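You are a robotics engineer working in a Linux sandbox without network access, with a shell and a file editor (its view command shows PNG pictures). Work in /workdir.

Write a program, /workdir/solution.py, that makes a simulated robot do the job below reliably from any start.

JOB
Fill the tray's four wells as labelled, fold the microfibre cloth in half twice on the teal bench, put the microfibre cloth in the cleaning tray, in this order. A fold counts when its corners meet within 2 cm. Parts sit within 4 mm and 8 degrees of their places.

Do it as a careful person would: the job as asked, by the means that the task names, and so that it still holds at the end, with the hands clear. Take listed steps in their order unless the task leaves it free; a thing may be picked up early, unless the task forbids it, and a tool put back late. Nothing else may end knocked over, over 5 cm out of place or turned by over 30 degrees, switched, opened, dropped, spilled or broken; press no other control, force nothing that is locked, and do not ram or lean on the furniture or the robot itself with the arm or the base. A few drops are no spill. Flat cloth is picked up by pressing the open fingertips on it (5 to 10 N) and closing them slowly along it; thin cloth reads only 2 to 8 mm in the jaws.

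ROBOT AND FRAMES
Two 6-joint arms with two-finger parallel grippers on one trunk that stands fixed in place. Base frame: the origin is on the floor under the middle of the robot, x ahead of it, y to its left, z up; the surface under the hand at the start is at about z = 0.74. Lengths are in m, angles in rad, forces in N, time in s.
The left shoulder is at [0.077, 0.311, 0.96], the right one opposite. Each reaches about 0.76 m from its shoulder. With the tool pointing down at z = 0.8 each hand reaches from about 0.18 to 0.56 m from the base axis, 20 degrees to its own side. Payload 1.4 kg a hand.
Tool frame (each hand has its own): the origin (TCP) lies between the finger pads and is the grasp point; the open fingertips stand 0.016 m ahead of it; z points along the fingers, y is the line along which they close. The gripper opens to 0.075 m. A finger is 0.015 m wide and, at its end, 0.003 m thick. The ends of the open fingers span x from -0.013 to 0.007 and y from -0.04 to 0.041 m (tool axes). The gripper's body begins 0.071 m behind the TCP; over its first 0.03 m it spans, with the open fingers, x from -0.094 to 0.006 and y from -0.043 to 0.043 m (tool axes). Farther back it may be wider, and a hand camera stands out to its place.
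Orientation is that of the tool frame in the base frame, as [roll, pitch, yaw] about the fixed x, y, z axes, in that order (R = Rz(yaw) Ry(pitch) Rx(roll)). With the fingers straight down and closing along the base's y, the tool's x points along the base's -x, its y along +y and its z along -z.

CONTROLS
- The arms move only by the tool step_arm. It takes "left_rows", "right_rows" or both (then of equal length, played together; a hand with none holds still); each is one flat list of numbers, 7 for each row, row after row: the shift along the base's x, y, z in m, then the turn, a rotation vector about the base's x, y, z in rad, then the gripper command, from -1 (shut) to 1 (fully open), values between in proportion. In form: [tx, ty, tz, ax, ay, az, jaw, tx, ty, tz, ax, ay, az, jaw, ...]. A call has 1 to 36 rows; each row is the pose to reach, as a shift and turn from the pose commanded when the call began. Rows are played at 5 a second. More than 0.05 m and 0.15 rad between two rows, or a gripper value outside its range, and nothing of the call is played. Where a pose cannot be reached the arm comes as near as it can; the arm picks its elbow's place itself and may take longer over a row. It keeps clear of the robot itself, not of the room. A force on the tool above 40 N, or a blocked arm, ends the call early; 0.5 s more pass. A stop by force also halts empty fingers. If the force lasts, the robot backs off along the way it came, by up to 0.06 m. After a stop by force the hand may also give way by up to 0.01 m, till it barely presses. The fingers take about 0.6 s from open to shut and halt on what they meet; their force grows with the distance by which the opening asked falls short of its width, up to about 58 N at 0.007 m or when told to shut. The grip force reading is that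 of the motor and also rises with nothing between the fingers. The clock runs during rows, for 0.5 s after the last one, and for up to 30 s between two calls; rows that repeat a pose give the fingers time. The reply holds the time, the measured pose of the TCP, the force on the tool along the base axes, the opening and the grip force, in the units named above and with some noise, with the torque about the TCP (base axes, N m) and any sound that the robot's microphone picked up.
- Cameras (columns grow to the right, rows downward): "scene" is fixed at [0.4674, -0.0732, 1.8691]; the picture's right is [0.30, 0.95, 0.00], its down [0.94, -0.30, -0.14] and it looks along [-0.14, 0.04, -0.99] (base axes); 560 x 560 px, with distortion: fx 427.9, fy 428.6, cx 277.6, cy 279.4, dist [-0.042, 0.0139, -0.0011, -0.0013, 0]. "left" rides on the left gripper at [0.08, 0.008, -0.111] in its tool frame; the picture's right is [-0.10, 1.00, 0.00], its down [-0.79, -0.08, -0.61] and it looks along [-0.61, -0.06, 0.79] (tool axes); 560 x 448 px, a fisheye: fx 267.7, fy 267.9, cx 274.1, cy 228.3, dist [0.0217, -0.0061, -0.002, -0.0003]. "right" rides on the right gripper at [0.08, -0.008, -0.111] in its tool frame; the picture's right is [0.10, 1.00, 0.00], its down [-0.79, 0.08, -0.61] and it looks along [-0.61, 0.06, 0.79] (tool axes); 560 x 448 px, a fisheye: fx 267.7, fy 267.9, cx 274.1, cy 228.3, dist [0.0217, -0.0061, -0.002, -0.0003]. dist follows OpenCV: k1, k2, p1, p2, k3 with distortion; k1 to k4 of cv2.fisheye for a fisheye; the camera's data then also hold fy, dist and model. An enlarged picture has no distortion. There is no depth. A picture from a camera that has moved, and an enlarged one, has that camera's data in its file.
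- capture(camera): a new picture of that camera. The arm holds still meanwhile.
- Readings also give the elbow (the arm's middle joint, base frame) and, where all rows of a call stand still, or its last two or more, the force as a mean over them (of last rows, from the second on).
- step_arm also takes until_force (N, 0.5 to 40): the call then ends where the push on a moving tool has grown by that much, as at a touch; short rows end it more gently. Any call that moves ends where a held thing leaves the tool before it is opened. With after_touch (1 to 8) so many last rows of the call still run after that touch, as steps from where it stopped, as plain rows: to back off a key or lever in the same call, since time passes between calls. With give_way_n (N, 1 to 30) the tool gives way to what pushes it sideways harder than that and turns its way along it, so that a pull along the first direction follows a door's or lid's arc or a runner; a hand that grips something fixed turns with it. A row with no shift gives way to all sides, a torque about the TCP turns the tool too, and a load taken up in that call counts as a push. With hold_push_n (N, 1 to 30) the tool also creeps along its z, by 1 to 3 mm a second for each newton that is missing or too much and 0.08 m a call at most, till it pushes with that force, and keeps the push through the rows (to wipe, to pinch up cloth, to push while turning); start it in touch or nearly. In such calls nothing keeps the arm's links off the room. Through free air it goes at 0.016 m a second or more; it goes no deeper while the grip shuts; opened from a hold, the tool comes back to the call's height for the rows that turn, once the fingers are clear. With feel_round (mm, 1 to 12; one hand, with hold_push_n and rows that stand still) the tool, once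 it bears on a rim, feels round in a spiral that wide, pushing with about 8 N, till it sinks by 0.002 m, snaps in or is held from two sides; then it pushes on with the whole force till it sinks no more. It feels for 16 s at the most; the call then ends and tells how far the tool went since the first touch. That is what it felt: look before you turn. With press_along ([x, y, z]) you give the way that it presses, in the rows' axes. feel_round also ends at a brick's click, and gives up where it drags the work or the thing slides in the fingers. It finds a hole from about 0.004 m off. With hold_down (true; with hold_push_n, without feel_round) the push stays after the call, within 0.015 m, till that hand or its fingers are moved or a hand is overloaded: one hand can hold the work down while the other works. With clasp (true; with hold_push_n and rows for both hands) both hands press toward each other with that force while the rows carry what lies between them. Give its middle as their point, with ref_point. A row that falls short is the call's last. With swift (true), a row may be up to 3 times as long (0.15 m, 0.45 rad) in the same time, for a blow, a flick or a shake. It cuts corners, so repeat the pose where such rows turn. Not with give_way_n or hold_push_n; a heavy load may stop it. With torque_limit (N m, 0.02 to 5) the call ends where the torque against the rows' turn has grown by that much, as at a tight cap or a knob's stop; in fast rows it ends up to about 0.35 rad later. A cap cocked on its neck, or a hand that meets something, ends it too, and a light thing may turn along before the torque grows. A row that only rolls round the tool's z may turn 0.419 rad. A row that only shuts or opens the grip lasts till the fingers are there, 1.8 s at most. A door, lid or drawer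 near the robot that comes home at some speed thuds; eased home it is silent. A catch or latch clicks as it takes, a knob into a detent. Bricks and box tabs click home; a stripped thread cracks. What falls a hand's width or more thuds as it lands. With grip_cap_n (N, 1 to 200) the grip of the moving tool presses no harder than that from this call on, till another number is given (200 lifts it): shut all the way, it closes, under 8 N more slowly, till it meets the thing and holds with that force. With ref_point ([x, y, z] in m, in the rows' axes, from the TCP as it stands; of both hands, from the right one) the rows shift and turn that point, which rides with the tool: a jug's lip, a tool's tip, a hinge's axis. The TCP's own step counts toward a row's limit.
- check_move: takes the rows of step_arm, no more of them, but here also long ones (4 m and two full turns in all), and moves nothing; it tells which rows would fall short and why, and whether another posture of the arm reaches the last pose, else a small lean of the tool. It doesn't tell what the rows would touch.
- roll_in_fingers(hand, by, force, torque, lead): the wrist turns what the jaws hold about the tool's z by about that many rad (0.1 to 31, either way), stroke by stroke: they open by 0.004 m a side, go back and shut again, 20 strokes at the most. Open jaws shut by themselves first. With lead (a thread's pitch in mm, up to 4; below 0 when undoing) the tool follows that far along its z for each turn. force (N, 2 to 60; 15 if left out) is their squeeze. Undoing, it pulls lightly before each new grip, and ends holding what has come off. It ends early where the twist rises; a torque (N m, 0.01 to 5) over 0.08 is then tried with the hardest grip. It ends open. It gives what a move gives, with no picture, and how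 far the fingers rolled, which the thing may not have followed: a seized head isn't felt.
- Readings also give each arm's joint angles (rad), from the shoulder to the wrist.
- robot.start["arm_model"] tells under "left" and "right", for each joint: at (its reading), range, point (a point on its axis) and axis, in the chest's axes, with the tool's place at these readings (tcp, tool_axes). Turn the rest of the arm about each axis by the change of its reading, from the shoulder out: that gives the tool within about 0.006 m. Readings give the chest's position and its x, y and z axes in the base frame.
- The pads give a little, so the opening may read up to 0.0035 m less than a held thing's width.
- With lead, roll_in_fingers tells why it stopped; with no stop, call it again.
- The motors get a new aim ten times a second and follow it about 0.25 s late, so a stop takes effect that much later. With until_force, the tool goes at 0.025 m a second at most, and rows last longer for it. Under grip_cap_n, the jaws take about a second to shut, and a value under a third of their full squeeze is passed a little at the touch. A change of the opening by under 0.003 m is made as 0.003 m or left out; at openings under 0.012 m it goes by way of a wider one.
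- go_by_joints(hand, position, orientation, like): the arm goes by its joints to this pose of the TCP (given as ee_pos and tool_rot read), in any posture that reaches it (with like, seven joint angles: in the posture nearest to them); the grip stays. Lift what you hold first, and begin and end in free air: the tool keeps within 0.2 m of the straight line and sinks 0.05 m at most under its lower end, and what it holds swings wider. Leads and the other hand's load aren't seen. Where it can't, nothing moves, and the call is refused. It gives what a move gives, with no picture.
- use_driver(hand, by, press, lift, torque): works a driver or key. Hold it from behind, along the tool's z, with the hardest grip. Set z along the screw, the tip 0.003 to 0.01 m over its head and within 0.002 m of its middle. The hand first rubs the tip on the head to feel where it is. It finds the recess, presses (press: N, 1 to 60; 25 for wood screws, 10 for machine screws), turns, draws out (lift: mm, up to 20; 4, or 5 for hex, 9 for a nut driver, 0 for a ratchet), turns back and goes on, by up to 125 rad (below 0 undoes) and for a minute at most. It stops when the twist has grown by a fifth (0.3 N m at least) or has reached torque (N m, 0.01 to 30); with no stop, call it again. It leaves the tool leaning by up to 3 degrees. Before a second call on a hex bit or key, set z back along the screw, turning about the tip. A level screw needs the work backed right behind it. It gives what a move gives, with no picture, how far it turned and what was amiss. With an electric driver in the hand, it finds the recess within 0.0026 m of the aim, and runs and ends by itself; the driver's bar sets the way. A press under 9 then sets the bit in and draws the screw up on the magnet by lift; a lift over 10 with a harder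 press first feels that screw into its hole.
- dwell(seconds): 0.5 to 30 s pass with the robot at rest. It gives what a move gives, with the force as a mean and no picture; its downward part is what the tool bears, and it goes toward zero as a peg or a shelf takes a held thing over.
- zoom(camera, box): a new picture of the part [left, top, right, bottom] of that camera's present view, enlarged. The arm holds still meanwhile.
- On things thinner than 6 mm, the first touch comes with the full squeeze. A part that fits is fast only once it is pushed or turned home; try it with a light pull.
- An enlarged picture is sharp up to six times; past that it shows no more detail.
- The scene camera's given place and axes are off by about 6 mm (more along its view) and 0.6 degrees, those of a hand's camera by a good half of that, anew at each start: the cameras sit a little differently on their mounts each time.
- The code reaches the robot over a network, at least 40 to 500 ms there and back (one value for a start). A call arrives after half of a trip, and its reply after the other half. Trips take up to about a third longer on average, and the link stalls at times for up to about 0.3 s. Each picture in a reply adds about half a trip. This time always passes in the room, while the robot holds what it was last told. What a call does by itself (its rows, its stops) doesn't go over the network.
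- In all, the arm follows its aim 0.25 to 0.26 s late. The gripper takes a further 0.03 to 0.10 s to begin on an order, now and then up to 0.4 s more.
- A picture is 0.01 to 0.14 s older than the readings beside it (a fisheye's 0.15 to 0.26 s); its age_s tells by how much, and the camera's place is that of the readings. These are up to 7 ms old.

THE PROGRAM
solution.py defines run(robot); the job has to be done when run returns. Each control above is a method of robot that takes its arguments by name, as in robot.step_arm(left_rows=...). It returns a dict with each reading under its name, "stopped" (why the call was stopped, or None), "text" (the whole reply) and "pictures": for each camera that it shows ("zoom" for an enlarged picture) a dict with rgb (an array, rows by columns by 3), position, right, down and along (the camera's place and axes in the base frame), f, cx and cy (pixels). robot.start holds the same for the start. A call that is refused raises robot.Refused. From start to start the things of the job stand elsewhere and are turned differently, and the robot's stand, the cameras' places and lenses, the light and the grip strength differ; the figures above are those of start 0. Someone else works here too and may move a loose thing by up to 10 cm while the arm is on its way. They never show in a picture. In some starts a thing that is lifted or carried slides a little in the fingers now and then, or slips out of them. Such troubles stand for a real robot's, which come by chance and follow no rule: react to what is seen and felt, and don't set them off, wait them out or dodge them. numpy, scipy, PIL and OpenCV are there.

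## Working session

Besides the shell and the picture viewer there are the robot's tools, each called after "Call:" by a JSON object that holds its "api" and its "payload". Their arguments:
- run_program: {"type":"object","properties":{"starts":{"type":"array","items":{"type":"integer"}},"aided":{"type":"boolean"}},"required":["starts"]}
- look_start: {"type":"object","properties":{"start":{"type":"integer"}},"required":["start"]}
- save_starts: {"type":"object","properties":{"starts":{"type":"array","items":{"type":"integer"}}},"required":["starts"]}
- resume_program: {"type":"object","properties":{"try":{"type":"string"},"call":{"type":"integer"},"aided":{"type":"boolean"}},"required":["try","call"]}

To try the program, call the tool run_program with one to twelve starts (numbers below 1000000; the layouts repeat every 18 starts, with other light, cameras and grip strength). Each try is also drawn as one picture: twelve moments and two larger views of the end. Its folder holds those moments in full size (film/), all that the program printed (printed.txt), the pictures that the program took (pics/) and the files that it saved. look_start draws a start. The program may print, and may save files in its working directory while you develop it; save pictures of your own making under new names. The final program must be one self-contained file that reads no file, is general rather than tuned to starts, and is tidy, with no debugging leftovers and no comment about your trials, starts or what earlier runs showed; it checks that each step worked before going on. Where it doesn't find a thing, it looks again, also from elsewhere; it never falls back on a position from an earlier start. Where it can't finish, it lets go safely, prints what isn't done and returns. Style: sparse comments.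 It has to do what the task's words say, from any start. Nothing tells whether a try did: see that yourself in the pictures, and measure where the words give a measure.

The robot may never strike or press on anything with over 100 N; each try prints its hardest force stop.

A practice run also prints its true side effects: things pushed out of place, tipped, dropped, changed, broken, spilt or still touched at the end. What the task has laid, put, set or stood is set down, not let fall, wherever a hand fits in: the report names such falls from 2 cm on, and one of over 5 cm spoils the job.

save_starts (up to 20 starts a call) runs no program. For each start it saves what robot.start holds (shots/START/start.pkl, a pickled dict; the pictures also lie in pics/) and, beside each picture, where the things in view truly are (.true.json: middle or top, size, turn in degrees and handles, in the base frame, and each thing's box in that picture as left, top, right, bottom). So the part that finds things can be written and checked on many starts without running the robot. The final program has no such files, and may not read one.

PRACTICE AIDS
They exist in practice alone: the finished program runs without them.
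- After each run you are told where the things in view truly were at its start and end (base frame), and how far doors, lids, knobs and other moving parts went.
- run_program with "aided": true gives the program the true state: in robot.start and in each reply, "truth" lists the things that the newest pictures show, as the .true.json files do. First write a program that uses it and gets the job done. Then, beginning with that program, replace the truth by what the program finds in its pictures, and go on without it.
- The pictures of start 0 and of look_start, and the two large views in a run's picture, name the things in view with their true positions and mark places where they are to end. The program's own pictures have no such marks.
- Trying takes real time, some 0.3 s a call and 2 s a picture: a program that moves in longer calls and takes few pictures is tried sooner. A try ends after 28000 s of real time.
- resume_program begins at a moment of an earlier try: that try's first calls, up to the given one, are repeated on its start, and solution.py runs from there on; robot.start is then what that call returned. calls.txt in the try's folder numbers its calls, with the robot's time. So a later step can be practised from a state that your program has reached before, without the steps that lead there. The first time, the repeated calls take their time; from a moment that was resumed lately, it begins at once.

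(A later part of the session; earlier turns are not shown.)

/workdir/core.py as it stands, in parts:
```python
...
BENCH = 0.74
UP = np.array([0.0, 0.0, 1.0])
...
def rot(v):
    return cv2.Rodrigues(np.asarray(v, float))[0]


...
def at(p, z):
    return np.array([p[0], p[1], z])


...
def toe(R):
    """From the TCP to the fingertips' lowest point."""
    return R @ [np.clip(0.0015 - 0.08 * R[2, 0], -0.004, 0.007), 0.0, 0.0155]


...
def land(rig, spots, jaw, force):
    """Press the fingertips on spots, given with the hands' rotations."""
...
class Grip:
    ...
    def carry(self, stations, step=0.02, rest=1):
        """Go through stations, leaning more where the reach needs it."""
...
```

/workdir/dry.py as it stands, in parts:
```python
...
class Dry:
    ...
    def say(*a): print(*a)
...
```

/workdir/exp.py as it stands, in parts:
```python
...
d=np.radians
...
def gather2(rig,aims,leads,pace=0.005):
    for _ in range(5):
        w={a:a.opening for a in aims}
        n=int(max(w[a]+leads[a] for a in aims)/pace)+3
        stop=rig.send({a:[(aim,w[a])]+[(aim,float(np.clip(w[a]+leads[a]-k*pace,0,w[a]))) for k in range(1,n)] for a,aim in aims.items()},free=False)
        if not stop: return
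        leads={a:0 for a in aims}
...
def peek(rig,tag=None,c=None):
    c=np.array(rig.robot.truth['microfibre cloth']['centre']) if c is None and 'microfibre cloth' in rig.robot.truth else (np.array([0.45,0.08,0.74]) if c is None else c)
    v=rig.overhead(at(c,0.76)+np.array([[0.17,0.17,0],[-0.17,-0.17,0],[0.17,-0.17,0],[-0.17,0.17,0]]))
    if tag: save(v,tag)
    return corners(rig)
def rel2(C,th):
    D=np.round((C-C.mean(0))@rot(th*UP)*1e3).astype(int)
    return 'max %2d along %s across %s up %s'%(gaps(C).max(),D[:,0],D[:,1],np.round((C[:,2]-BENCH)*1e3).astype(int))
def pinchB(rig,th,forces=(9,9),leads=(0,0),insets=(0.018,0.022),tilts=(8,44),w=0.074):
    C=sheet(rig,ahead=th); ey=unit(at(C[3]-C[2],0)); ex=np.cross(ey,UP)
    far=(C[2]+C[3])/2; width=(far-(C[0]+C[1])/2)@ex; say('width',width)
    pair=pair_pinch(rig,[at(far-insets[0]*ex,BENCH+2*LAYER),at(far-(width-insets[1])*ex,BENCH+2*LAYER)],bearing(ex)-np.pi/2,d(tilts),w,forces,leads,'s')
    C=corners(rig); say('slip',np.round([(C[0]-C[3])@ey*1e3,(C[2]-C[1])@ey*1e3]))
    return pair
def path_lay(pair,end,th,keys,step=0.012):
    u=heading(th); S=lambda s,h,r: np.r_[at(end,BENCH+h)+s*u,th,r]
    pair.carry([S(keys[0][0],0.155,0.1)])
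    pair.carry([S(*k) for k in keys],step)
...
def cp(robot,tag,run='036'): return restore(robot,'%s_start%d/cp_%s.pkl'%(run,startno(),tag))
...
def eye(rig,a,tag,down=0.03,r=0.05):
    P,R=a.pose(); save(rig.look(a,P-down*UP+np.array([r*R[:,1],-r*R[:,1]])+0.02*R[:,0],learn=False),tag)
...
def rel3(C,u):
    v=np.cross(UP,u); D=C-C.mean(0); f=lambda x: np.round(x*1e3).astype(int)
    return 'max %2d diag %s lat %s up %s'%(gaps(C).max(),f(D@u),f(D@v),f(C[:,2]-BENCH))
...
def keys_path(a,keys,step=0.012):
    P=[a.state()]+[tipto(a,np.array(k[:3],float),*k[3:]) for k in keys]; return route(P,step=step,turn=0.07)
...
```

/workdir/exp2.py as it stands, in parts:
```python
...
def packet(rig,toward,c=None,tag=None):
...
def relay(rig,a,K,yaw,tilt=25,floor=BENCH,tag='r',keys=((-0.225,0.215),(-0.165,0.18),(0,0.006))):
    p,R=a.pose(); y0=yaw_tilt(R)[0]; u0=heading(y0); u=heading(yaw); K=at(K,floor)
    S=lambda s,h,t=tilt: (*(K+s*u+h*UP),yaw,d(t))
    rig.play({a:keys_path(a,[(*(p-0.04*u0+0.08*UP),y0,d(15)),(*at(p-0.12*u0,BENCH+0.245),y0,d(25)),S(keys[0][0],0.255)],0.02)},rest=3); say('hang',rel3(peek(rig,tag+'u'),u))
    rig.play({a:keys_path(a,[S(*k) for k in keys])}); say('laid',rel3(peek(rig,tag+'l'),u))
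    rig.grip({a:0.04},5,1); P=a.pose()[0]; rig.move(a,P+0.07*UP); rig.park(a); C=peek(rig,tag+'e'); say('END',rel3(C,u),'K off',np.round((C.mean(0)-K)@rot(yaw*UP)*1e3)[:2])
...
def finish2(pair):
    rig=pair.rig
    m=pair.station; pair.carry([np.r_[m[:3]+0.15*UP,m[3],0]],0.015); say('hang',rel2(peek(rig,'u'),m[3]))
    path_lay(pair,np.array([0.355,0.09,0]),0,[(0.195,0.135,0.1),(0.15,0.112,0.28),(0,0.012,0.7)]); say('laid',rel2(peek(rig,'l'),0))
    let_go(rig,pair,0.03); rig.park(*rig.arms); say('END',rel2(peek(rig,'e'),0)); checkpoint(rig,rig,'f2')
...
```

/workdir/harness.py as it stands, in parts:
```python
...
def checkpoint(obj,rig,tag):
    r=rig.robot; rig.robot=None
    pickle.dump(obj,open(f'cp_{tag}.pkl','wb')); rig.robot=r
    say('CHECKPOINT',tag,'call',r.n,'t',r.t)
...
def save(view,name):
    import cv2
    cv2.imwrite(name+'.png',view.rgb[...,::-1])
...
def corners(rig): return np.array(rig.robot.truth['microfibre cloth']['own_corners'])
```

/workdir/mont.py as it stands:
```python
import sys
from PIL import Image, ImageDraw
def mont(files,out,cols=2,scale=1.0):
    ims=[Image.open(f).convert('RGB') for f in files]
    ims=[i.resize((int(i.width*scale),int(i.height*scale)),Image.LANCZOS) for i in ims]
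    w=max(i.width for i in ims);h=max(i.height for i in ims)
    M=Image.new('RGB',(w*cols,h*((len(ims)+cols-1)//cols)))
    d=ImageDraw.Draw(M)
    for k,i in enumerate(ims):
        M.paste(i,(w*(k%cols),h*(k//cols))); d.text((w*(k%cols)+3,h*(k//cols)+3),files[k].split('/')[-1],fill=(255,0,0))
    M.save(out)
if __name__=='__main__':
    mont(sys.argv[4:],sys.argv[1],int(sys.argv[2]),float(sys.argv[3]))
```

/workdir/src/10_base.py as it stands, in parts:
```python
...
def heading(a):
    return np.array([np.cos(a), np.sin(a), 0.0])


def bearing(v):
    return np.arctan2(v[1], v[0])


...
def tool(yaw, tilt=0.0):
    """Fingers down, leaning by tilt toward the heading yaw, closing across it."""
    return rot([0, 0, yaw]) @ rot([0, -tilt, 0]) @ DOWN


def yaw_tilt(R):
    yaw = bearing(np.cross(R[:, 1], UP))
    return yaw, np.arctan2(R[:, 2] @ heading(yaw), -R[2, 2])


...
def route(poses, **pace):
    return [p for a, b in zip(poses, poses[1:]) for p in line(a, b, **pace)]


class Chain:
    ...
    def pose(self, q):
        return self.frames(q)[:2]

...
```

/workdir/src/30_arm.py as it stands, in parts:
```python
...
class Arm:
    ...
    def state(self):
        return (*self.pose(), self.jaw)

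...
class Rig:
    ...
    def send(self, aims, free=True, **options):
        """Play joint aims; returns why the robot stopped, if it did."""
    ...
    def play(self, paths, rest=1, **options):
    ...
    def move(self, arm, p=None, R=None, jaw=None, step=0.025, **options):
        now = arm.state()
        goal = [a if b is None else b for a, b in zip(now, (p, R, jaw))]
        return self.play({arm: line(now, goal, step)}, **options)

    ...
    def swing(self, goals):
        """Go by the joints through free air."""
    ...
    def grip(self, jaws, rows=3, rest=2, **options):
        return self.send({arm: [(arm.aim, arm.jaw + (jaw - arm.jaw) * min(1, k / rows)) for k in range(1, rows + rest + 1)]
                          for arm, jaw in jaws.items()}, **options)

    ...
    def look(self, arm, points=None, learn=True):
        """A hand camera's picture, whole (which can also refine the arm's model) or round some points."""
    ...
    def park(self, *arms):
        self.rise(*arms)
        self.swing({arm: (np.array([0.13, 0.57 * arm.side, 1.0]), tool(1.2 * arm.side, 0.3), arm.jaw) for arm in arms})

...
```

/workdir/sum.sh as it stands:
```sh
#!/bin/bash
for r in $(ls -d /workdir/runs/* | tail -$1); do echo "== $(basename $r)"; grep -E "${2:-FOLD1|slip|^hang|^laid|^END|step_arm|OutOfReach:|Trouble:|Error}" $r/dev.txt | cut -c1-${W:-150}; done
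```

View /workdir/tmp/m.png

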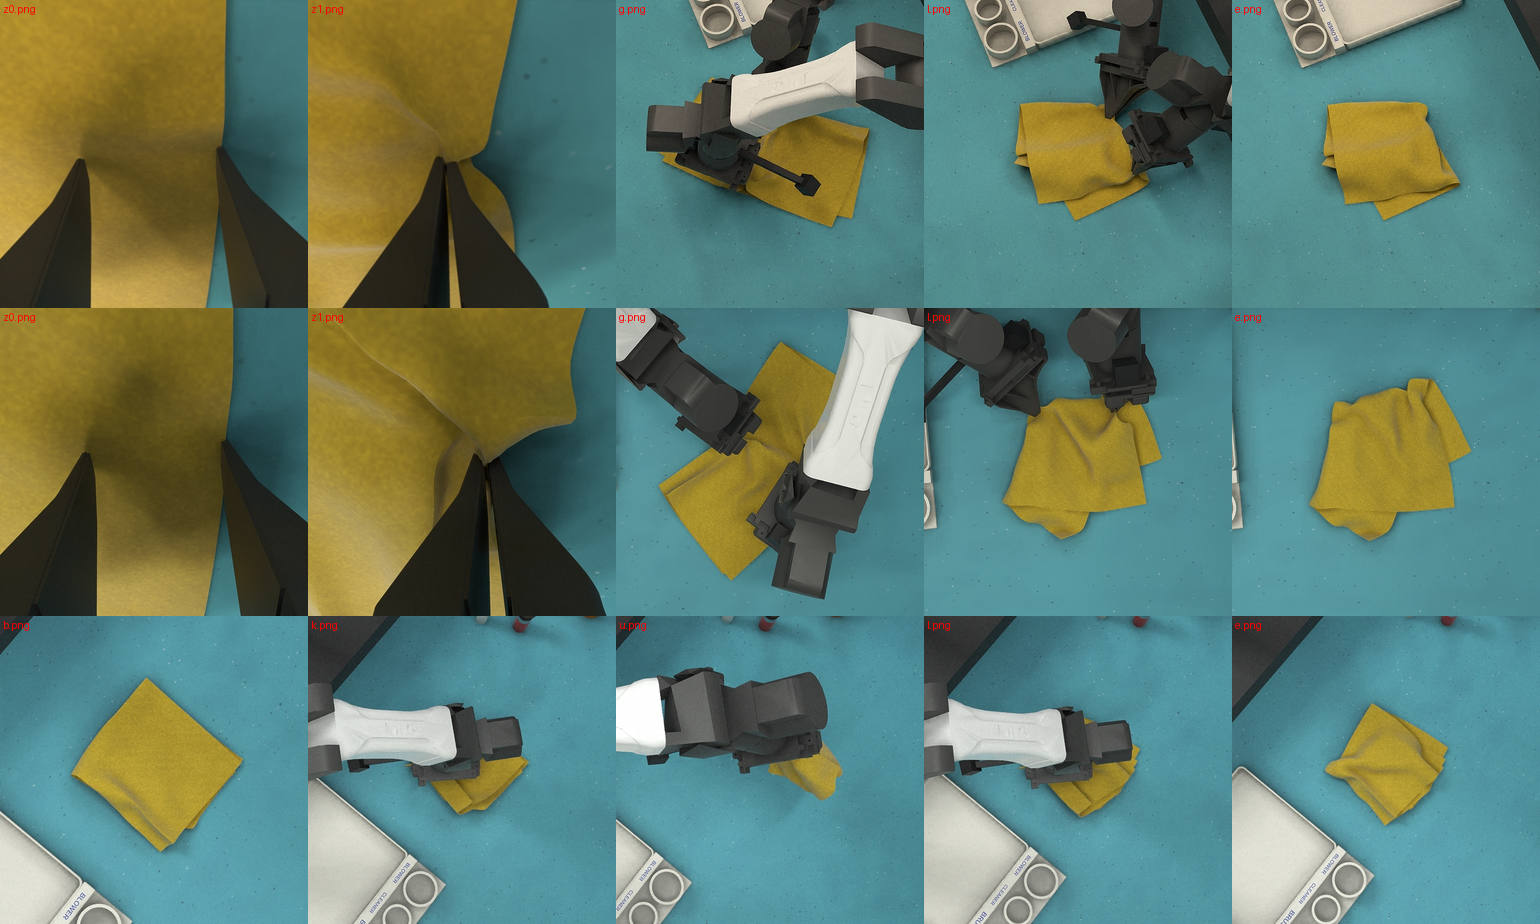

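```bash
cd /workdir && cat >> exp2.py <<'EOF'
def staged_take(rig,a,D,stages,w=0.074,force=5,tilt=0,toward=45):
    K,u,wd=packet(rig,d(toward),tag='b'); say('D',D,'before',rel3(corners(rig),u))
    R=tool(bearing(u),d(tilt)); spot=at(K-D*u,BENCH)
    rig.swing({a:(at(spot,0.83),R,w)})
    aim=land(rig,{a:(spot,R)},w,force)[a]; Z=lambda t: save(rig.look(a,at(spot,0.75)+np.array([0.03*R[:,1],-0.03*R[:,1]]),learn=False),'k'+t)
    C=corners(rig); tp=a.pose()[0]+toe(a.pose()[1]); say('  depth',np.round((C-tp)@u*1e3),'lat',np.round((C-tp)@np.cross(UP,u)*1e3))
    for o in stages:
        for _ in range(3):
            if not rig.send({a:[(aim,j) for j in np.linspace(min(a.jaw,a.opening),o/1e3,int(abs(a.opening-o/1e3)/0.005)+2)]+[(aim,o/1e3)]*3},free=False): break
        Z(str(o)); say('  at',o,'open %.1f g %.1f'%(a.opening*1e3,a.grip),rel3(peek(rig),u))
    return K,u
EOF
cat > solution.py <<'EOF'
import sys; sys.path.insert(0,'/workdir')
from exp2 import *
@guarded
def run(robot):
    rig=cp(robot,'f2'); staged_take(rig,rig.left,0.025,[30,20,14,10,6]); relay(rig,rig.left,(0.36,-0.02),d(-45)); checkpoint(rig,rig,'s1')
EOF
```

```text
(no output)
```

Call:
{"api": "resume_program", "payload": {"try": "036_start137", "call": 82, "aided": true}}

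```text
start 137: the program ran to its end; ended at 235 s after 33 calls; force stops 0; side effects: none; picture: runs/070_start137/film.png
truly, at the start (base frame, m): air blower middle [0.444, 0.444, 0.792], turned -100.0 degrees; screen cleaner middle [0.265, 0.491, 0.794], turned -112.0 degrees; dust brush middle [0.248, 0.429, 0.781], turned -83.0 degrees; swab tube middle [0.235, 0.329, 0.779], turned -120.0 degrees; microfibre cloth middle [0.398, 0.103, 0.742], its own corners [[0.239, 0.259, 0.741], [0.239, -0.054, 0.741], [0.558, -0.049, 0.741], [0.554, 0.256, 0.741]], 96% lying open; teal bench top [0.498, -0.225, 0.74], turned -90.0 degrees; tray top [0.313, -0.215, 0.744], turned -90.0 degrees; cleaning tray middle [0.35, -0.215, 0.754], turned -90.0 degrees
truly, at the end (base frame, m): air blower middle [0.444, 0.444, 0.792], turned -100.0 degrees; screen cleaner middle [0.265, 0.491, 0.794], turned -112.0 degrees; dust brush middle [0.248, 0.429, 0.781], turned -83.0 degrees; swab tube middle [0.235, 0.329, 0.779], turned -120.0 degrees; microfibre cloth middle [0.284, 0.056, 0.753], its own corners [[0.367, -0.022, 0.744], [0.367, -0.025, 0.745], [0.363, -0.024, 0.765], [0.346, 0.17, 0.745]], 27% lying open; teal bench top [0.498, -0.225, 0.74], turned -90.0 degrees; tray top [0.313, -0.215, 0.744], turned -90.0 degrees; bridge bar middle [0.214, -0.615, 0.745], turned -90.0 degrees; thumb nut middle [0.27, -0.615, 0.747], turned 0.0 degrees; white phone middle [0.283, -0.49, 0.745], turned -90.0 degrees; thumb nut middle [0.328, -0.615, 0.747], turned 0.0 degrees; pressure plate middle [0.283, -0.74, 0.748], turned -90.0 degrees; green pad middle [0.423, -0.45, 0.744], turned 0.0 degrees; red pad middle [0.423, -0.78, 0.744], turned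 0.0 degrees
```

Call:
{"api": "resume_program", "payload": {"try": "036_start154", "call": 81, "aided": true}}

```text
start 154: the program ran to its end; ended at 214 s after 35 calls; force stops 0; side effects: none; picture: runs/071_start154/film.png
truly, at the start (base frame, m): air blower middle [0.205, 0.399, 0.792], turned -126.0 degrees; screen cleaner middle [0.426, 0.351, 0.794], turned -79.0 degrees; dust brush middle [0.328, 0.337, 0.781], turned 8.0 degrees; swab tube middle [0.248, 0.232, 0.779], turned -112.0 degrees; microfibre cloth middle [0.441, 0.057, 0.742], its own corners [[0.249, 0.17, 0.741], [0.324, -0.133, 0.741], [0.633, -0.053, 0.741], [0.557, 0.242, 0.741]], 99% lying open; teal bench top [0.498, -0.275, 0.74], turned -90.0 degrees; tray top [0.313, -0.265, 0.744], turned -90.0 degrees; cleaning tray middle [0.35, -0.265, 0.754], turned -90.0 degrees
truly, at the end (base frame, m): air blower middle [0.205, 0.399, 0.792], turned -126.0 degrees; screen cleaner middle [0.426, 0.351, 0.794], turned -79.0 degrees; dust brush middle [0.328, 0.337, 0.781], turned 8.0 degrees; swab tube middle [0.248, 0.232, 0.779], turned -112.0 degrees; microfibre cloth middle [0.278, 0.101, 0.752], its own corners [[0.351, 0.018, 0.741], [0.333, 0.043, 0.749], [0.297, 0.04, 0.747], [0.364, 0.039, 0.741]], 25% lying open; teal bench top [0.498, -0.275, 0.74], turned -90.0 degrees; tray top [0.313, -0.265, 0.744], turned -90.0 degrees; bridge bar middle [0.214, -0.665, 0.745], turned -90.0 degrees; white phone middle [0.283, -0.54, 0.745], turned -90.0 degrees; thumb nut middle [0.27, -0.665, 0.747], turned 0.0 degrees; thumb nut middle [0.328, -0.665, 0.747], turned 0.0 degrees; pressure plate middle [0.283, -0.79, 0.748], turned -90.0 degrees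; green pad middle [0.423, -0.5, 0.744], turned 0.0 degrees
```

```bash
cd /workdir && W=170 ./sum.sh 2 "."; rm -f tmp/m.png && python mont.py tmp/m.png 6 0.46 $(for r in 070_start137 071_start154; do for t in k30 k20 k14 k10 k6 re; do echo runs/$r/$t.png; done; done)
```

```text
== 070_start137
D 0.025 before max 29 diag [ 2 -1  3 -4] lat [-10 -12   5  17] up [2 4 5 1]
  depth [23. 20. 24. 18.] lat [-14. -15.   2.  12.]
  at 30 open 29.3 g 2.3 max 25 diag [-1 -2  4 -1] lat [ 1 -4  3 -1] up [ 4 11 25  1]
  at 20 open 19.4 g 3.3 max 28 diag [-1 -2  2  0] lat [ 0 -5  7 -2] up [ 4 12 27  1]
  at 14 open 14.4 g 3.7 max 27 diag [-2 -2  4  0] lat [ 1 -5  6 -2] up [ 4 11 27  1]
   [17 step_arm t=197.2] ['stopped in row 3 (left hand): the held thing left the tool; the commanded pose is now the measured one']
  at 10 open 9.1 g 1.7 max 26 diag [-2 -1  5 -1] lat [ 2 -3  3 -2] up [ 3  8 26  1]
  at 6 open 5.7 g 18.6 max 24 diag [-2 -2  5 -2] lat [ 1 -2  1  0] up [ 2  7 24  1]
hang max 300 diag [ -8 -11 -21  39] lat [-28 -31 -28  87] up [262 265 284  13]
laid max 194 diag [  40   40   29 -109] lat [-29 -31 -32  92] up [ 5 10 29  5]
END max 196 diag [  37   40   36 -113] lat [-29 -31 -33  92] up [ 4  5 25  5] K off [-31.  32.]
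CHECKPOINT s1 call 33 t 235.0
== 071_start154
D 0.025 before max 21 diag [ 5 -1 -3 -1] lat [-9  0 -2 11] up [2 4 6 1]
  depth [26. 20. 18. 19.] lat [-7.  2.  0. 13.]
   [8 step_arm t=170.0] ['stopped in row 11 (left hand): the held thing left the tool; the commanded pose is now the measured one']
  at 30 open 28.8 g 0.1 max 13 diag [ 4 -1 -2 -1] lat [-7  1  1  5] up [2 4 6 1]
  at 20 open 19.6 g 4.8 max 11 diag [ 4 -1 -2  0] lat [-5  3 -2  4] up [1 6 9 1]
   [15 step_arm t=176.2] ['stopped in row 6 (left hand): the held thing left the tool; the commanded pose is now the measured one']
  at 14 open 13.4 g 1.2 max 21 diag [ 4 -2 -2  0] lat [-2  0  2  0] up [ 1 12 21  2]
  at 10 open 9.7 g 4.1 max 22 diag [ 3 -2 -2  1] lat [-1  0  2  0] up [ 1 14 22  1]
   [22 step_arm t=181.5] ['stopped in row 3 (left hand): the held thing left the tool; the commanded pose is now the measured one']
  at 6 open 6.3 g 1.7 max 23 diag [ 4 -2 -2  1] lat [ 0 -1 -1  1] up [ 1 15 23  1]
hang max 67 diag [ 22  -8 -31  17] lat [ -2   3 -24  22] up [1 9 7 1]
laid max 67 diag [ 22  -8 -31  17] lat [ -2   3 -24  22] up [1 9 7 1]
END max 67 diag [ 22  -8 -31  17] lat [ -2   3 -24  22] up [1 9 7 1] K off [-56.  22.]
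CHECKPOINT s1 call 35 t 213.7
```

View /workdir/tmp/m.png

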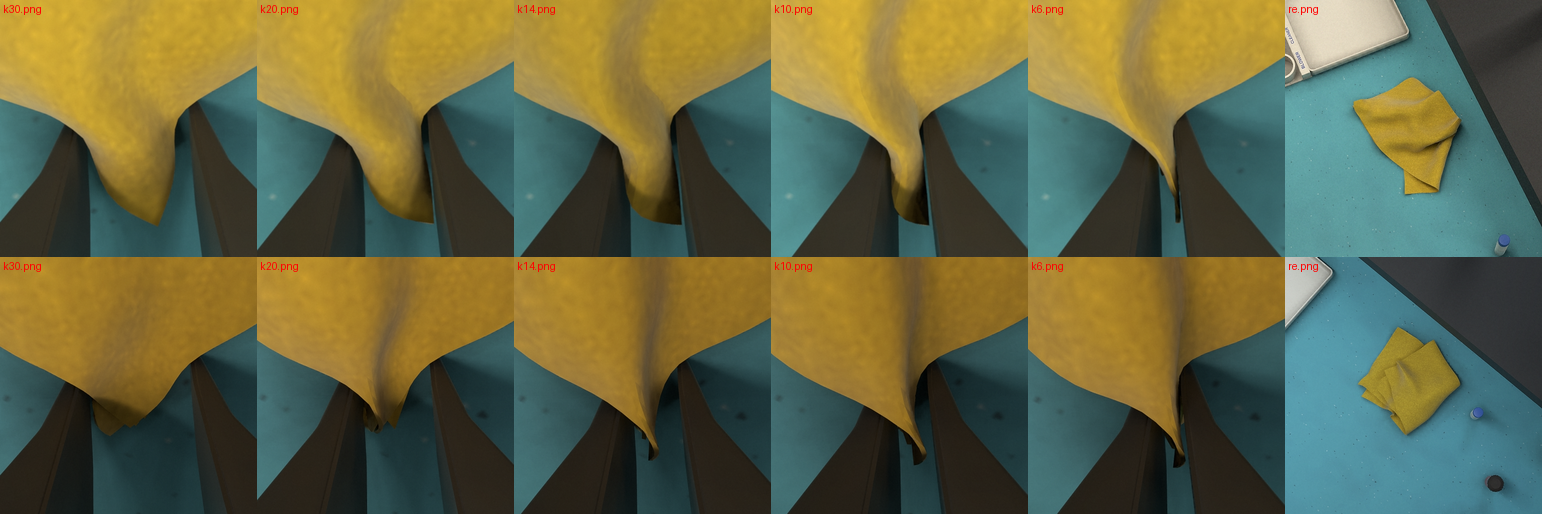

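```bash
cd /workdir && grep -H CHECKPOINT runs/036_*/dev.txt | grep -v f1 | cut -c6-60 | tr '\n' ';'; cat >> exp2.py <<'EOF'
def away(pair,end=(0.47,0.09),roll=-0.3):
    rig=pair.rig; m=pair.station; pair.carry([np.r_[m[:3]+0.15*UP,m[3],0]],0.015)
    path_lay(pair,np.r_[end,0],0,[(-0.195,0.135,0.0),(-0.15,0.112,-0.1),(0,0.012,roll)]); say('laid',rel2(peek(rig,'l'),0),'roll',pair.station[4])
    rig.grip({a:0.036 for a in rig.arms},5,1); rig.play({a:route([a.state(),(a.pose()[0]+[0.012,0,0.02],a.pose()[1],0.036),(a.pose()[0]+[0.0,0,0.08],a.pose()[1],0.036)],step=0.012) for a in rig.arms})
    rig.park(*rig.arms); say('END',rel2(peek(rig,'e'),0)); checkpoint(rig,rig,'f2')
def take_in(rig,a,K,u,D,w=0.074,force=5,tilt=0,tag='k'):
    R=tool(bearing(-u),d(tilt)); spot=at(K-D*u,BENCH)
    rig.swing({a:(at(spot,0.83),R,w)})
    aims=land(rig,{a:(spot,R)},w,force); Z=lambda t: save(rig.look(a,at(spot,0.75)+np.array([0.045*R[:,1],-0.045*R[:,1]]),learn=False),tag+t)
    C=corners(rig); tp=a.pose()[0]+toe(a.pose()[1]); say('  depth',np.round((C-tp)@u*1e3),'lat',np.round((C-tp)@np.cross(UP,u)*1e3)); Z('0')
    gather2(rig,aims,{a:0}); rig.grip({a:0},1,2,free=False); Z('1'); say('pinched',rel3(peek(rig),u),'open %.1f'%(a.opening*1e3))
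def relay_in(rig,a,K,yaw,tilts=(30,20,0),floor=BENCH,tag='r',keys=((-0.225,0.215),(-0.165,0.18),(0,0.006))):
    p,R=a.pose(); y0=yaw_tilt(R)[0]; u0=-heading(y0); u=-heading(yaw); K=at(K,floor)
    S=lambda s,h,t: (*(K+s*u+h*UP),yaw,d(t))
    rig.play({a:keys_path(a,[(*(p-0.03*u0+0.06*UP),y0,d(8))],0.02)}); eye(rig,a,tag+'i',0.02)
    rig.play({a:keys_path(a,[(*at(p-0.12*u0,BENCH+0.245),y0,d(25)),S(keys[0][0],0.255,tilts[0])],0.02)},rest=3); say('hang',rel3(peek(rig,tag+'u'),u))
    rig.play({a:keys_path(a,[S(*k,t) for k,t in zip(keys,tilts)])}); say('laid',rel3(peek(rig,tag+'l'),u))
    rig.grip({a:0.04},5,1); P=a.pose()[0]; rig.move(a,P+0.05*UP); eye(rig,a,tag+'t',0.05); rig.park(a); C=peek(rig,tag+'e'); say('END',rel3(C,u),'K off',np.round((C.mean(0)-K)@rot(bearing(u)*UP)*1e3)[:2])
def square_in(rig,D,K2=(0.30,-0.02)):
    K,u,wd=packet(rig,d(135),tag='b'); say('D',D,'before',rel3(corners(rig),u),'width %.0f'%(wd*1e3))
    take_in(rig,rig.left,K,u,D); relay_in(rig,rig.left,K2,d(45)); checkpoint(rig,rig,'s1')
EOF
cat > solution.py <<'EOF'
import sys; sys.path.insert(0,'/workdir')
from exp2 import *
@guarded
def run(robot):
    pair=cp(robot,'g2'); away(pair); square_in(pair.rig,0.02)
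EOF
python dry.py 036_start137 g2 -1
```

```text
036_start136/dev.txt:CHECKPOINT g2 call 74 t 143.3;036_start136/dev.txt:CHECKPOINT f2 call 84 t 172.6;036_start137/dev.txt:CHECKPOINT g2 call 72 t 140.6;036_start137/dev.txt:CHECKPOINT f2 call 82 t 172.3;036_start154/dev.txt:CHECKPOINT g2 call 71 t 127.4;036_start154/dev.txt:CHECKPOINT f2 call 81 t 155.7;036_start166/dev.txt:CHECKPOINT g2 call 67 t 138.8;036_start166/dev.txt:CHECKPOINT f2 call 81 t 185.4;036_start172/dev.txt:CHECKPOINT g2 call 65 t 115.3;036_start172/dev.txt:CHECKPOINT f2 call 79 t 158.3;036_start173/dev.txt:CHECKPOINT g2 call 66 t 137.7;036_start173/dev.txt:CHECKPOINT f2 call 80 t 184.1;laid max  0 along [0 0 0 0] across [0 0 0 0] up [1 1 1 1] roll -0.3
END max  0 along [0 0 0 0] across [0 0 0 0] up [1 1 1 1]
D 0.02 before max  0 diag [0 0 0 0] lat [0 0 0 0] up [1 1 1 1] width 48
  depth [-52. -52. -52. -52.] lat [61. 61. 61. 61.]
pinched max  0 diag [0 0 0 0] lat [0 0 0 0] up [1 1 1 1] open 4.0
hang max  0 diag [0 0 0 0] lat [0 0 0 0] up [1 1 1 1]
laid max  0 diag [0 0 0 0] lat [0 0 0 0] up [1 1 1 1]
END max  0 diag [0 0 0 0] lat [0 0 0 0] up [1 1 1 1] K off [-92. -49.]
```

Call:
{"api": "resume_program", "payload": {"try": "036_start137", "call": 72, "aided": true}}

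```text
start 137: the program ran to its end; ended at 231 s after 33 calls; force stops 0; side effects: none; picture: runs/072_start137/film.png
truly, at the start (base frame, m): air blower middle [0.444, 0.444, 0.792], turned -100.0 degrees; screen cleaner middle [0.265, 0.491, 0.794], turned -112.0 degrees; dust brush middle [0.248, 0.429, 0.781], turned -83.0 degrees; swab tube middle [0.235, 0.329, 0.779], turned -120.0 degrees; microfibre cloth middle [0.398, 0.103, 0.742], its own corners [[0.239, 0.259, 0.741], [0.239, -0.054, 0.741], [0.558, -0.049, 0.741], [0.554, 0.256, 0.741]], 96% lying open; teal bench top [0.498, -0.225, 0.74], turned -90.0 degrees; tray top [0.313, -0.215, 0.744], turned -90.0 degrees; cleaning tray middle [0.35, -0.215, 0.754], turned -90.0 degrees
truly, at the end (base frame, m): air blower middle [0.444, 0.444, 0.792], turned -100.0 degrees; screen cleaner middle [0.265, 0.491, 0.794], turned -112.0 degrees; dust brush middle [0.248, 0.429, 0.781], turned -83.0 degrees; swab tube middle [0.235, 0.329, 0.779], turned -120.0 degrees; microfibre cloth middle [0.365, 0.052, 0.753], its own corners [[0.3, -0.035, 0.76], [0.31, -0.017, 0.741], [0.307, -0.012, 0.746], [0.295, -0.028, 0.76]], 23% lying open; teal bench top [0.498, -0.225, 0.74], turned -90.0 degrees; tray top [0.313, -0.215, 0.744], turned -90.0 degrees; bridge bar middle [0.214, -0.615, 0.745], turned -90.0 degrees; thumb nut middle [0.27, -0.615, 0.747], turned 0.0 degrees; white phone middle [0.283, -0.49, 0.745], turned -90.0 degrees; thumb nut middle [0.328, -0.615, 0.747], turned 0.0 degrees; pressure plate middle [0.283, -0.74, 0.748], turned -90.0 degrees; green pad middle [0.423, -0.45, 0.744], turned 0.0 degrees
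```

Call:
{"api": "resume_program", "payload": {"try": "036_start172", "call": 65, "aided": true}}

```text
start 172: the program ran to its end; ended at 132 s after 5 calls; force stops 0; side effects: ct cloth is still touched; picture: runs/073_start172/film.png
truly, at the start (base frame, m): air blower middle [0.205, 0.399, 0.792], turned -126.0 degrees; screen cleaner middle [0.426, 0.351, 0.794], turned -79.0 degrees; dust brush middle [0.328, 0.337, 0.781], turned 8.0 degrees; swab tube middle [0.248, 0.232, 0.779], turned -112.0 degrees; microfibre cloth middle [0.441, 0.057, 0.742], its own corners [[0.249, 0.17, 0.741], [0.324, -0.133, 0.741], [0.633, -0.053, 0.741], [0.557, 0.242, 0.741]], 99% lying open; teal bench top [0.498, -0.275, 0.74], turned -90.0 degrees; tray top [0.313, -0.265, 0.744], turned -90.0 degrees; cleaning tray middle [0.35, -0.265, 0.754], turned -90.0 degrees
truly, at the end (base frame, m): air blower middle [0.205, 0.399, 0.792], turned -126.0 degrees; screen cleaner middle [0.426, 0.351, 0.794], turned -79.0 degrees; dust brush middle [0.328, 0.337, 0.781], turned 8.0 degrees; swab tube middle [0.248, 0.232, 0.779], turned -112.0 degrees; microfibre cloth middle [0.424, 0.084, 0.747], its own corners [[0.342, 0.165, 0.741], [0.347, 0.145, 0.741], [0.367, 0.162, 0.741], [0.355, 0.158, 0.745]], 25% lying open; teal bench top [0.498, -0.275, 0.74], turned -90.0 degrees; tray top [0.313, -0.265, 0.744], turned -90.0 degrees; cleaning tray middle [0.35, -0.265, 0.754], turned -90.0 degrees
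```

```bash
cd /workdir && W=170 ./sum.sh 2 "."; rm -f tmp/m.png && python mont.py tmp/m.png 6 0.46 $(for r in 072_start137 073_start172; do for t in b k0 k1 ri rt re; do echo runs/$r/$t.png; done; done)
```

```text
== 072_start137
laid max 29 along [-15  -3  13   6] across [-3 -9  3  8] up [1 1 1 5] roll -0.3
END max 28 along [-15  -3  12   5] across [-3 -9  3  8] up [1 1 1 5]
CHECKPOINT f2 call 9 t 172.2
D 0.02 before max 28 diag [ 8 -5 -6  3] lat [ 13   8 -11  -9] up [1 1 1 5] width 58
  depth [20.  7.  6. 15.] lat [  9.   4. -15. -13.]
pinched max 25 diag [ 8 -4 -7  2] lat [ 2  0 -1 -1] up [23  1  8 24] open 4.9
hang max 26 diag [ 10  -9 -10   8] lat [ 1  0  0 -1] up [269 256 263 275]
laid max 26 diag [ 7 -3 -8  3] lat [ 2  0 -1 -1] up [27  6 11 31]
END max 28 diag [ 11  -9 -11   9] lat [ 6  1 -5 -2] up [20  1  6 20] K off [-0.  4.]
CHECKPOINT s1 call 33 t 230.7
== 073_start172
laid max 29 along [-12  -5  16   0] across [  9 -13   3   2] up [1 1 1 4] roll -0.15000000000000002
.play({a:route([a.state(),(a.pose()[0]+[0.012,0,0.02],a.pose()[1],0.036),(a.pose()[0]+[0.0,0,0.08],a.pose()[1],0.036)],step=0.012) for a in rig.arms})
                                               ~~~~~~~~^^^^^^^^^^^^^^^^^^^^^^^^^^^^^^^^^^^^^^^^^^^^^^^^^^^^^^^^^^^^^^^^^^^^^^^^^^^^^^^^^^^^^^^^^^^^^^^^^^^^^^^^^^^^^^^^^^^
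  File "/workdir/core.py", line 558, in play
    aims[arm] = arm.aims(path[:-1] + ease if far else path)
                ~~~~~~~~^^^^^^^^^^^^^^^^^^^^^^^^^^^^^^^^^^^
  File "/workdir/core.py", line 435, in aims
    raise OutOfReach(f'the {self.name} hand cannot reach {np.round(p, 2)}')
core.OutOfReach: the right hand cannot reach [0.49 0.09 0.79]Traceback (most recent call last):
  File "/workdir/mont.py", line 13, in <module>
    mont(sys.argv[4:],sys.argv[1],int(sys.argv[2]),float(sys.argv[3]))
    ~~~~^^^^^^^^^^^^^^^^^^^^^^^^^^^^^^^^^^^^^^^^^^^^^^^^^^^^^^^^^^^^^^
  File "/workdir/mont.py", line 4, in mont
    ims=[Image.open(f).convert('RGB') for f in files]
         ~~~~~~~~~~^^^
    fp = builtins.open(filename, "rb")
FileNotFoundError: [Errno 2] No such file or directory: 'runs/073_start172/b.png'
```

View /workdir/tmp/m.png

```text
The path /workdir/tmp/m.png does not exist. Please provide a valid path.
```

```bash
cd /workdir && python mont.py tmp/m.png 3 0.7 $(for r in 072_start137; do for t in b k0 k1 ri rt re; do echo runs/$r/$t.png; done; done)
```

```text
(no output)
```

View /workdir/tmp/m.png

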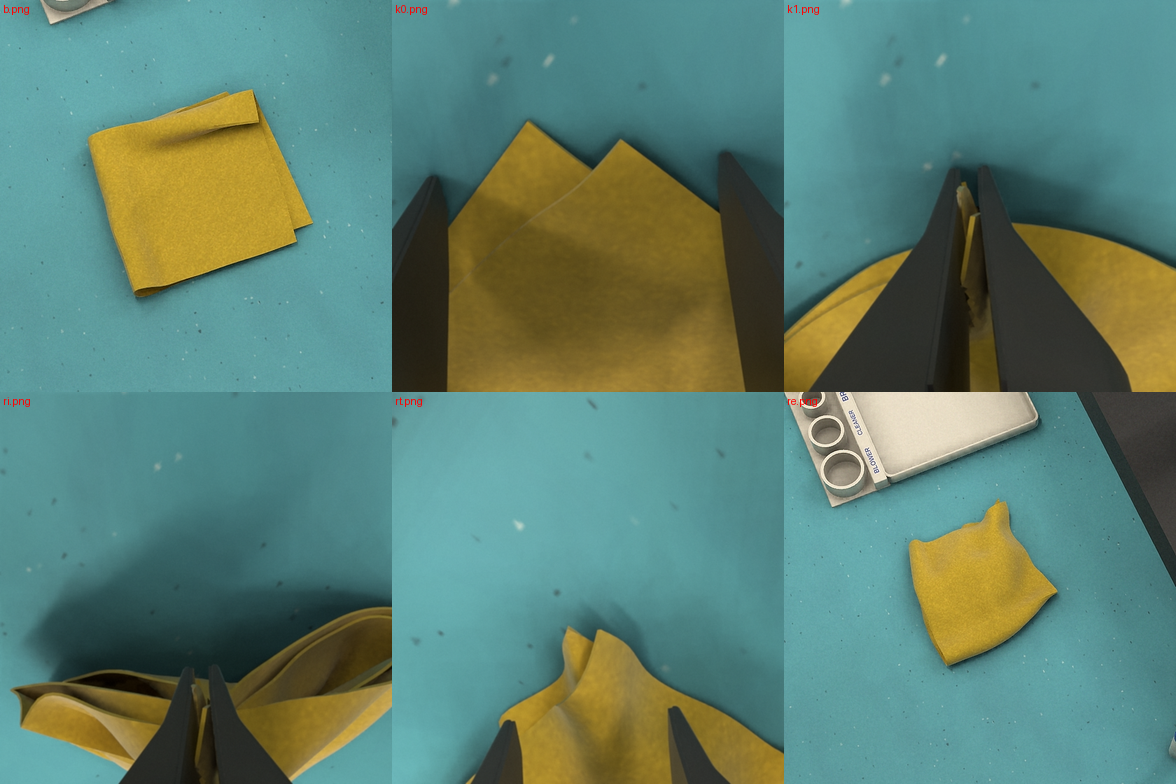

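```bash
cd /workdir && for r in runs/036_start{136,137,154,166,172,173}; do echo $r; grep -E "^(slip|hang|laid|END|width|fe|FOLD)" $r/dev.txt | cut -c1-130; done
```

```text
runs/036_start136
FOLD1 near-far L [-1. -1. -2.] R [-4. -1. -1.]
width 0.14255149274561643
slip [13. 13.]
hang max 41 along [-16  16  14 -13] across [ -1 -13   3  10] up [ 1  1 15 18]
laid max 29 along [  9   8  -5 -12] across [ -4 -12   6   9] up [3 6 4 3]
END max 29 along [  9   9  -5 -12] across [ -4 -11   7   9] up [2 6 4 3]
runs/036_start137
FOLD1 near-far L [-3.  6. -2.] R [-1.  4. -2.]
width 0.1407967755032911
slip [10.  6.]
hang max 34 along [ -3   8  13 -19] across [-4 -6  6  4] up [ 4  7 17 24]
laid max 28 along [  9   8  -2 -14] across [-6 -9  6  8] up [2 4 5 1]
END max 29 along [  9   8  -2 -15] across [-6 -9  6  9] up [2 4 5 1]
runs/036_start154
FOLD1 near-far L [-8.  6. -1.] R [ 1.  4. -2.]
width 0.14340150012279207
slip [13. -2.]
hang max 41 along [-17  12  21 -17] across [ 0 -4 -3  7] up [ 1 15 16 17]
laid max 21 along [10  0 -2 -8] across [-3 -1 -3  8] up [2 4 6 1]
END max 21 along [10  0 -1 -8] across [-4 -1 -4  8] up [2 4 6 1]
runs/036_start166
FOLD1 near-far L [-1.  4. -2.] R [ 0.  4. -2.]
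slip [ 6. -5.]
hang max 30 along [-10   9  15 -14] across [ 6 -8  5 -2] up [23 21 26 29]
laid max 18 along [ 0  5  1 -6] across [ 9 -8  5 -6] up [2 4 6 1]
END max 19 along [-1  5  2 -6] across [10 -8  4 -6] up [2 4 5 1]
runs/036_start172
FOLD1 near-far L [ 2.  2. -2.] R [-1.  1. -2.]
slip [15.  1.]
hang max 43 along [-18  18  20 -21] across [ 10 -14   2   2] up [ 1  3 14 13]
laid max 20 along [ 6  2 -5 -3] across [ 9 -5  4 -9] up [3 4 6 1]
END max 20 along [ 5  2 -4 -4] across [ 9 -5  5 -9] up [3 4 6 1]
runs/036_start173
FOLD1 near-far L [-1.  4. -2.] R [-1.  4. -2.]
slip [13. 11.]
hang max 24 along [  0   2   8 -10] across [-1 -4  3  2] up [ 6  5 23 25]
laid max 48 along [ 16  18  -5 -29] across [ -1  -1  14 -12] up [1 5 1 1]
END max 48 along [ 16  18  -5 -29] across [ -1  -1  14 -12] up [1 5 1 1]
```

```bash
cd /workdir && cut -c1-150 runs/061_start154/dev.txt; rm -f tmp/m.png; python mont.py tmp/m.png 4 0.6 runs/061_start154/{g,u,v,e}.png
```

```text
strip held B-T [-6 -8 -1] free B-T [-4  1 -2]
   off [0.6 1.9 2. ]
shut l p [0.4103 0.2292 0.7577] yt [-89.6  -0.2] roll -0.1 F [-4.4 -0.3  7.7] open 2.8 g 56.4 lag [ -6.  43.  -5. -29.   0.   5.]
pinched held B-T [ -9  10 -18] free B-T [ 6 -8 -2]
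shut r p [0.3214 0.1431 0.7605] yt [45.3 42.8] roll 0.7 F [-2.5 -1.2 13.4] open 4.1 g 13.8 lag [ -9.  77.  32.  98. -18. -13.]
CHECKPOINT g2 call 22 t 143.9
hang held B-T [  1   9 -18] free B-T [  1 -12  -4] [[-16, 72, 45], [-17, 84, 49]]
half held B-T [ -2   8 -19] free B-T [-21 -16   0] [[23, 53, 1], [44, 69, 1]]
near held B-T [ -8   8 -17] free B-T [-10 -32   0] [[-12, 44, 1], [-2, 76, 1]]
laid max 34 diag [ 5 -7  8 -6] lat [ -2  17 -14  -1] up [11  1  1 28]
END max 34 diag [  3 -14   3   8] lat [  2  16 -14  -4] up [ 2  1  1 16]
CHECKPOINT f2 call 36 t 184.5
```

View /workdir/tmp/m.png

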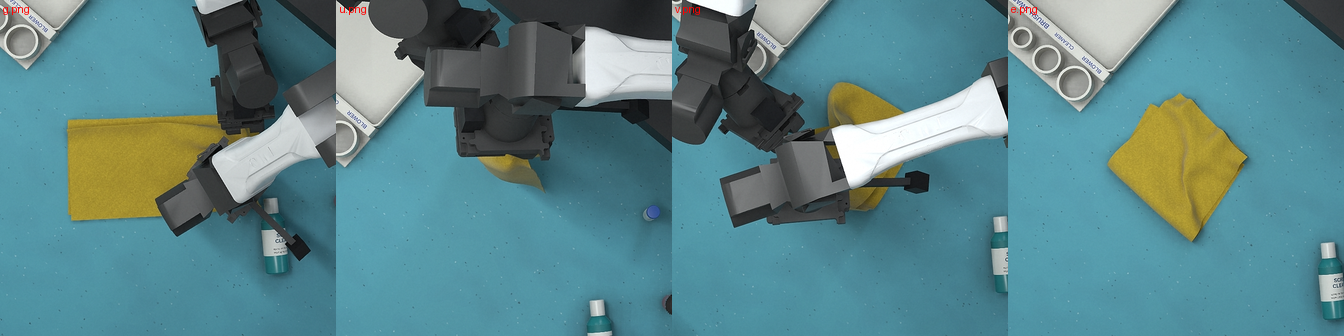

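```bash
cd /workdir && cat > solution.py <<'EOF'
import sys; sys.path.insert(0,'/workdir')
from exp2 import *
@guarded
def run(robot):
    rig=cp(robot,'f1'); pair=pinchB(rig,d(46),forces=(22,9),insets=(0.014,0.022)); checkpoint(pair,rig,'g2'); finish2(pair)
EOF
```

```text
(no output)
```

Call:
{"api": "resume_program", "payload": {"try": "036_start136", "call": 57, "aided": true}}

```text
start 136: the program ran to its end; ended at 171 s after 29 calls; force stops 0; side effects: none; picture: runs/074_start136/film.png
truly, at the start (base frame, m): air blower middle [0.205, 0.399, 0.792], turned -126.0 degrees; screen cleaner middle [0.426, 0.351, 0.794], turned -79.0 degrees; dust brush middle [0.328, 0.337, 0.781], turned 8.0 degrees; swab tube middle [0.248, 0.232, 0.779], turned -112.0 degrees; microfibre cloth middle [0.441, 0.057, 0.742], its own corners [[0.249, 0.17, 0.741], [0.324, -0.133, 0.741], [0.633, -0.053, 0.741], [0.557, 0.242, 0.741]], 99% lying open; teal bench top [0.498, -0.275, 0.74], turned -90.0 degrees; tray top [0.313, -0.265, 0.744], turned -90.0 degrees; cleaning tray middle [0.35, -0.265, 0.754], turned -90.0 degrees
truly, at the end (base frame, m): air blower middle [0.205, 0.399, 0.792], turned -126.0 degrees; screen cleaner middle [0.426, 0.351, 0.794], turned -79.0 degrees; dust brush middle [0.328, 0.337, 0.781], turned 8.0 degrees; swab tube middle [0.248, 0.232, 0.779], turned -112.0 degrees; microfibre cloth middle [0.417, 0.09, 0.745], its own corners [[0.485, 0.174, 0.742], [0.51, 0.136, 0.753], [0.486, 0.167, 0.744], [0.478, 0.172, 0.741]], 28% lying open; teal bench top [0.498, -0.275, 0.74], turned -90.0 degrees; tray top [0.313, -0.265, 0.744], turned -90.0 degrees; bridge bar middle [0.214, -0.665, 0.745],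 turned -90.0 degrees; white phone middle [0.283, -0.54, 0.745], turned -90.0 degrees; thumb nut middle [0.27, -0.665, 0.747], turned 0.0 degrees; thumb nut middle [0.328, -0.665, 0.747], turned 0.0 degrees; pressure plate middle [0.283, -0.79, 0.748], turned -90.0 degrees; green pad middle [0.423, -0.5, 0.744], turned 0.0 degrees
```

Call:
{"api": "resume_program", "payload": {"try": "036_start173", "call": 56, "aided": true}}

```text
start 173: the program ran to its end; ended at 182 s after 27 calls; force stops 0; side effects: none; picture: runs/075_start173/film.png
truly, at the start (base frame, m): air blower middle [0.444, 0.444, 0.792], turned -100.0 degrees; screen cleaner middle [0.265, 0.491, 0.794], turned -112.0 degrees; dust brush middle [0.248, 0.429, 0.781], turned -83.0 degrees; swab tube middle [0.235, 0.329, 0.779], turned -120.0 degrees; microfibre cloth middle [0.398, 0.103, 0.742], its own corners [[0.239, 0.259, 0.741], [0.239, -0.054, 0.741], [0.558, -0.049, 0.741], [0.554, 0.256, 0.741]], 96% lying open; teal bench top [0.498, -0.225, 0.74], turned -90.0 degrees; tray top [0.313, -0.215, 0.744], turned -90.0 degrees; cleaning tray middle [0.35, -0.215, 0.754], turned -90.0 degrees
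truly, at the end (base frame, m): air blower middle [0.444, 0.444, 0.792], turned -100.0 degrees; screen cleaner middle [0.265, 0.491, 0.794], turned -112.0 degrees; dust brush middle [0.248, 0.429, 0.781], turned -83.0 degrees; swab tube middle [0.235, 0.329, 0.779], turned -120.0 degrees; microfibre cloth middle [0.402, 0.088, 0.747], its own corners [[0.477, 0.146, 0.743], [0.487, 0.16, 0.741], [0.487, 0.161, 0.742], [0.475, 0.143, 0.741]], 26% lying open; teal bench top [0.498, -0.225, 0.74], turned -90.0 degrees; tray top [0.313, -0.215, 0.744], turned -90.0 degrees; bridge bar middle [0.214, -0.615, 0.745], turned -90.0 degrees; thumb nut middle [0.27, -0.615, 0.747], turned 0.0 degrees; white phone middle [0.283, -0.49, 0.745], turned -90.0 degrees; thumb nut middle [0.328, -0.615, 0.747], turned 0.0 degrees; pressure plate middle [0.283, -0.74, 0.748], turned -90.0 degrees; green pad middle [0.423, -0.45, 0.744], turned 0.0 degrees; red pad middle [0.423, -0.78, 0.744], turned 0.0 degrees
```

```bash
cd /workdir && W=150 ./sum.sh 2 "^(press l|shut l|slip|hang|laid|END)|step_arm|Error"
```

```text
== 074_start136
press l p [0.4997 0.1241 0.7519] yt [-135.3    8.4] roll -0.9 F [-0.3 -1.1 24.9] open 74.5 g 0.3 lag [ -7. 132.  84.   6. -48.  18.]
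   [12 step_arm t=128.6] ['stopped in row 3 (left hand): the held thing left the tool; the commanded pose is now the measured one']
   [13 step_arm t=131.3] ['stopped in row 7 (left hand): the held thing left the tool; the commanded pose is now the measured one']
shut l p [0.493  0.1307 0.7515] yt [-134.2    8.4] roll -2.5 F [-0.5 -0.3 26.9] open 3.9 g 19.0 lag [ -5. 138.  69.  -9. -58.   3.]
slip [ 1. 26.]
hang max 62 along [-16  31   6 -21] across [ 12 -22   0  10] up [ 7  1  8 10]
laid max 51 along [ -4  21  -4 -12] across [ 12 -27   4  10] up [ 2 13  4  1]
END max 50 along [ -5  20  -4 -12] across [ 12 -26   5  10] up [ 2 13  4  1]
== 075_start173
press l p [0.5009 0.1234 0.7505] yt [-135.5    8.1] roll -1.2 F [ 1.  -0.3 23.4] open 73.7 g 0.0 lag [  7. 136.  90.  27. -18.  -8.]
shut l p [0.5043 0.1213 0.7503] yt [-136.3    7.1] roll -0.5 F [ 0.6 -0.9 23.1] open 6.3 g 12.9 lag [  3. 137.  88.  45. -31.  -1.]
slip [ 9. -1.]
hang max 34 along [ -9   6  17 -14] across [ 0  4  3 -7] up [16  9 10 19]
laid max 20 along [-5  6  6 -7] across [-5  7  7 -8] up [2 1 3 1]
END max 22 along [-5  5  5 -7] across [ -7   8   9 -10] up [3 1 2 1]
```

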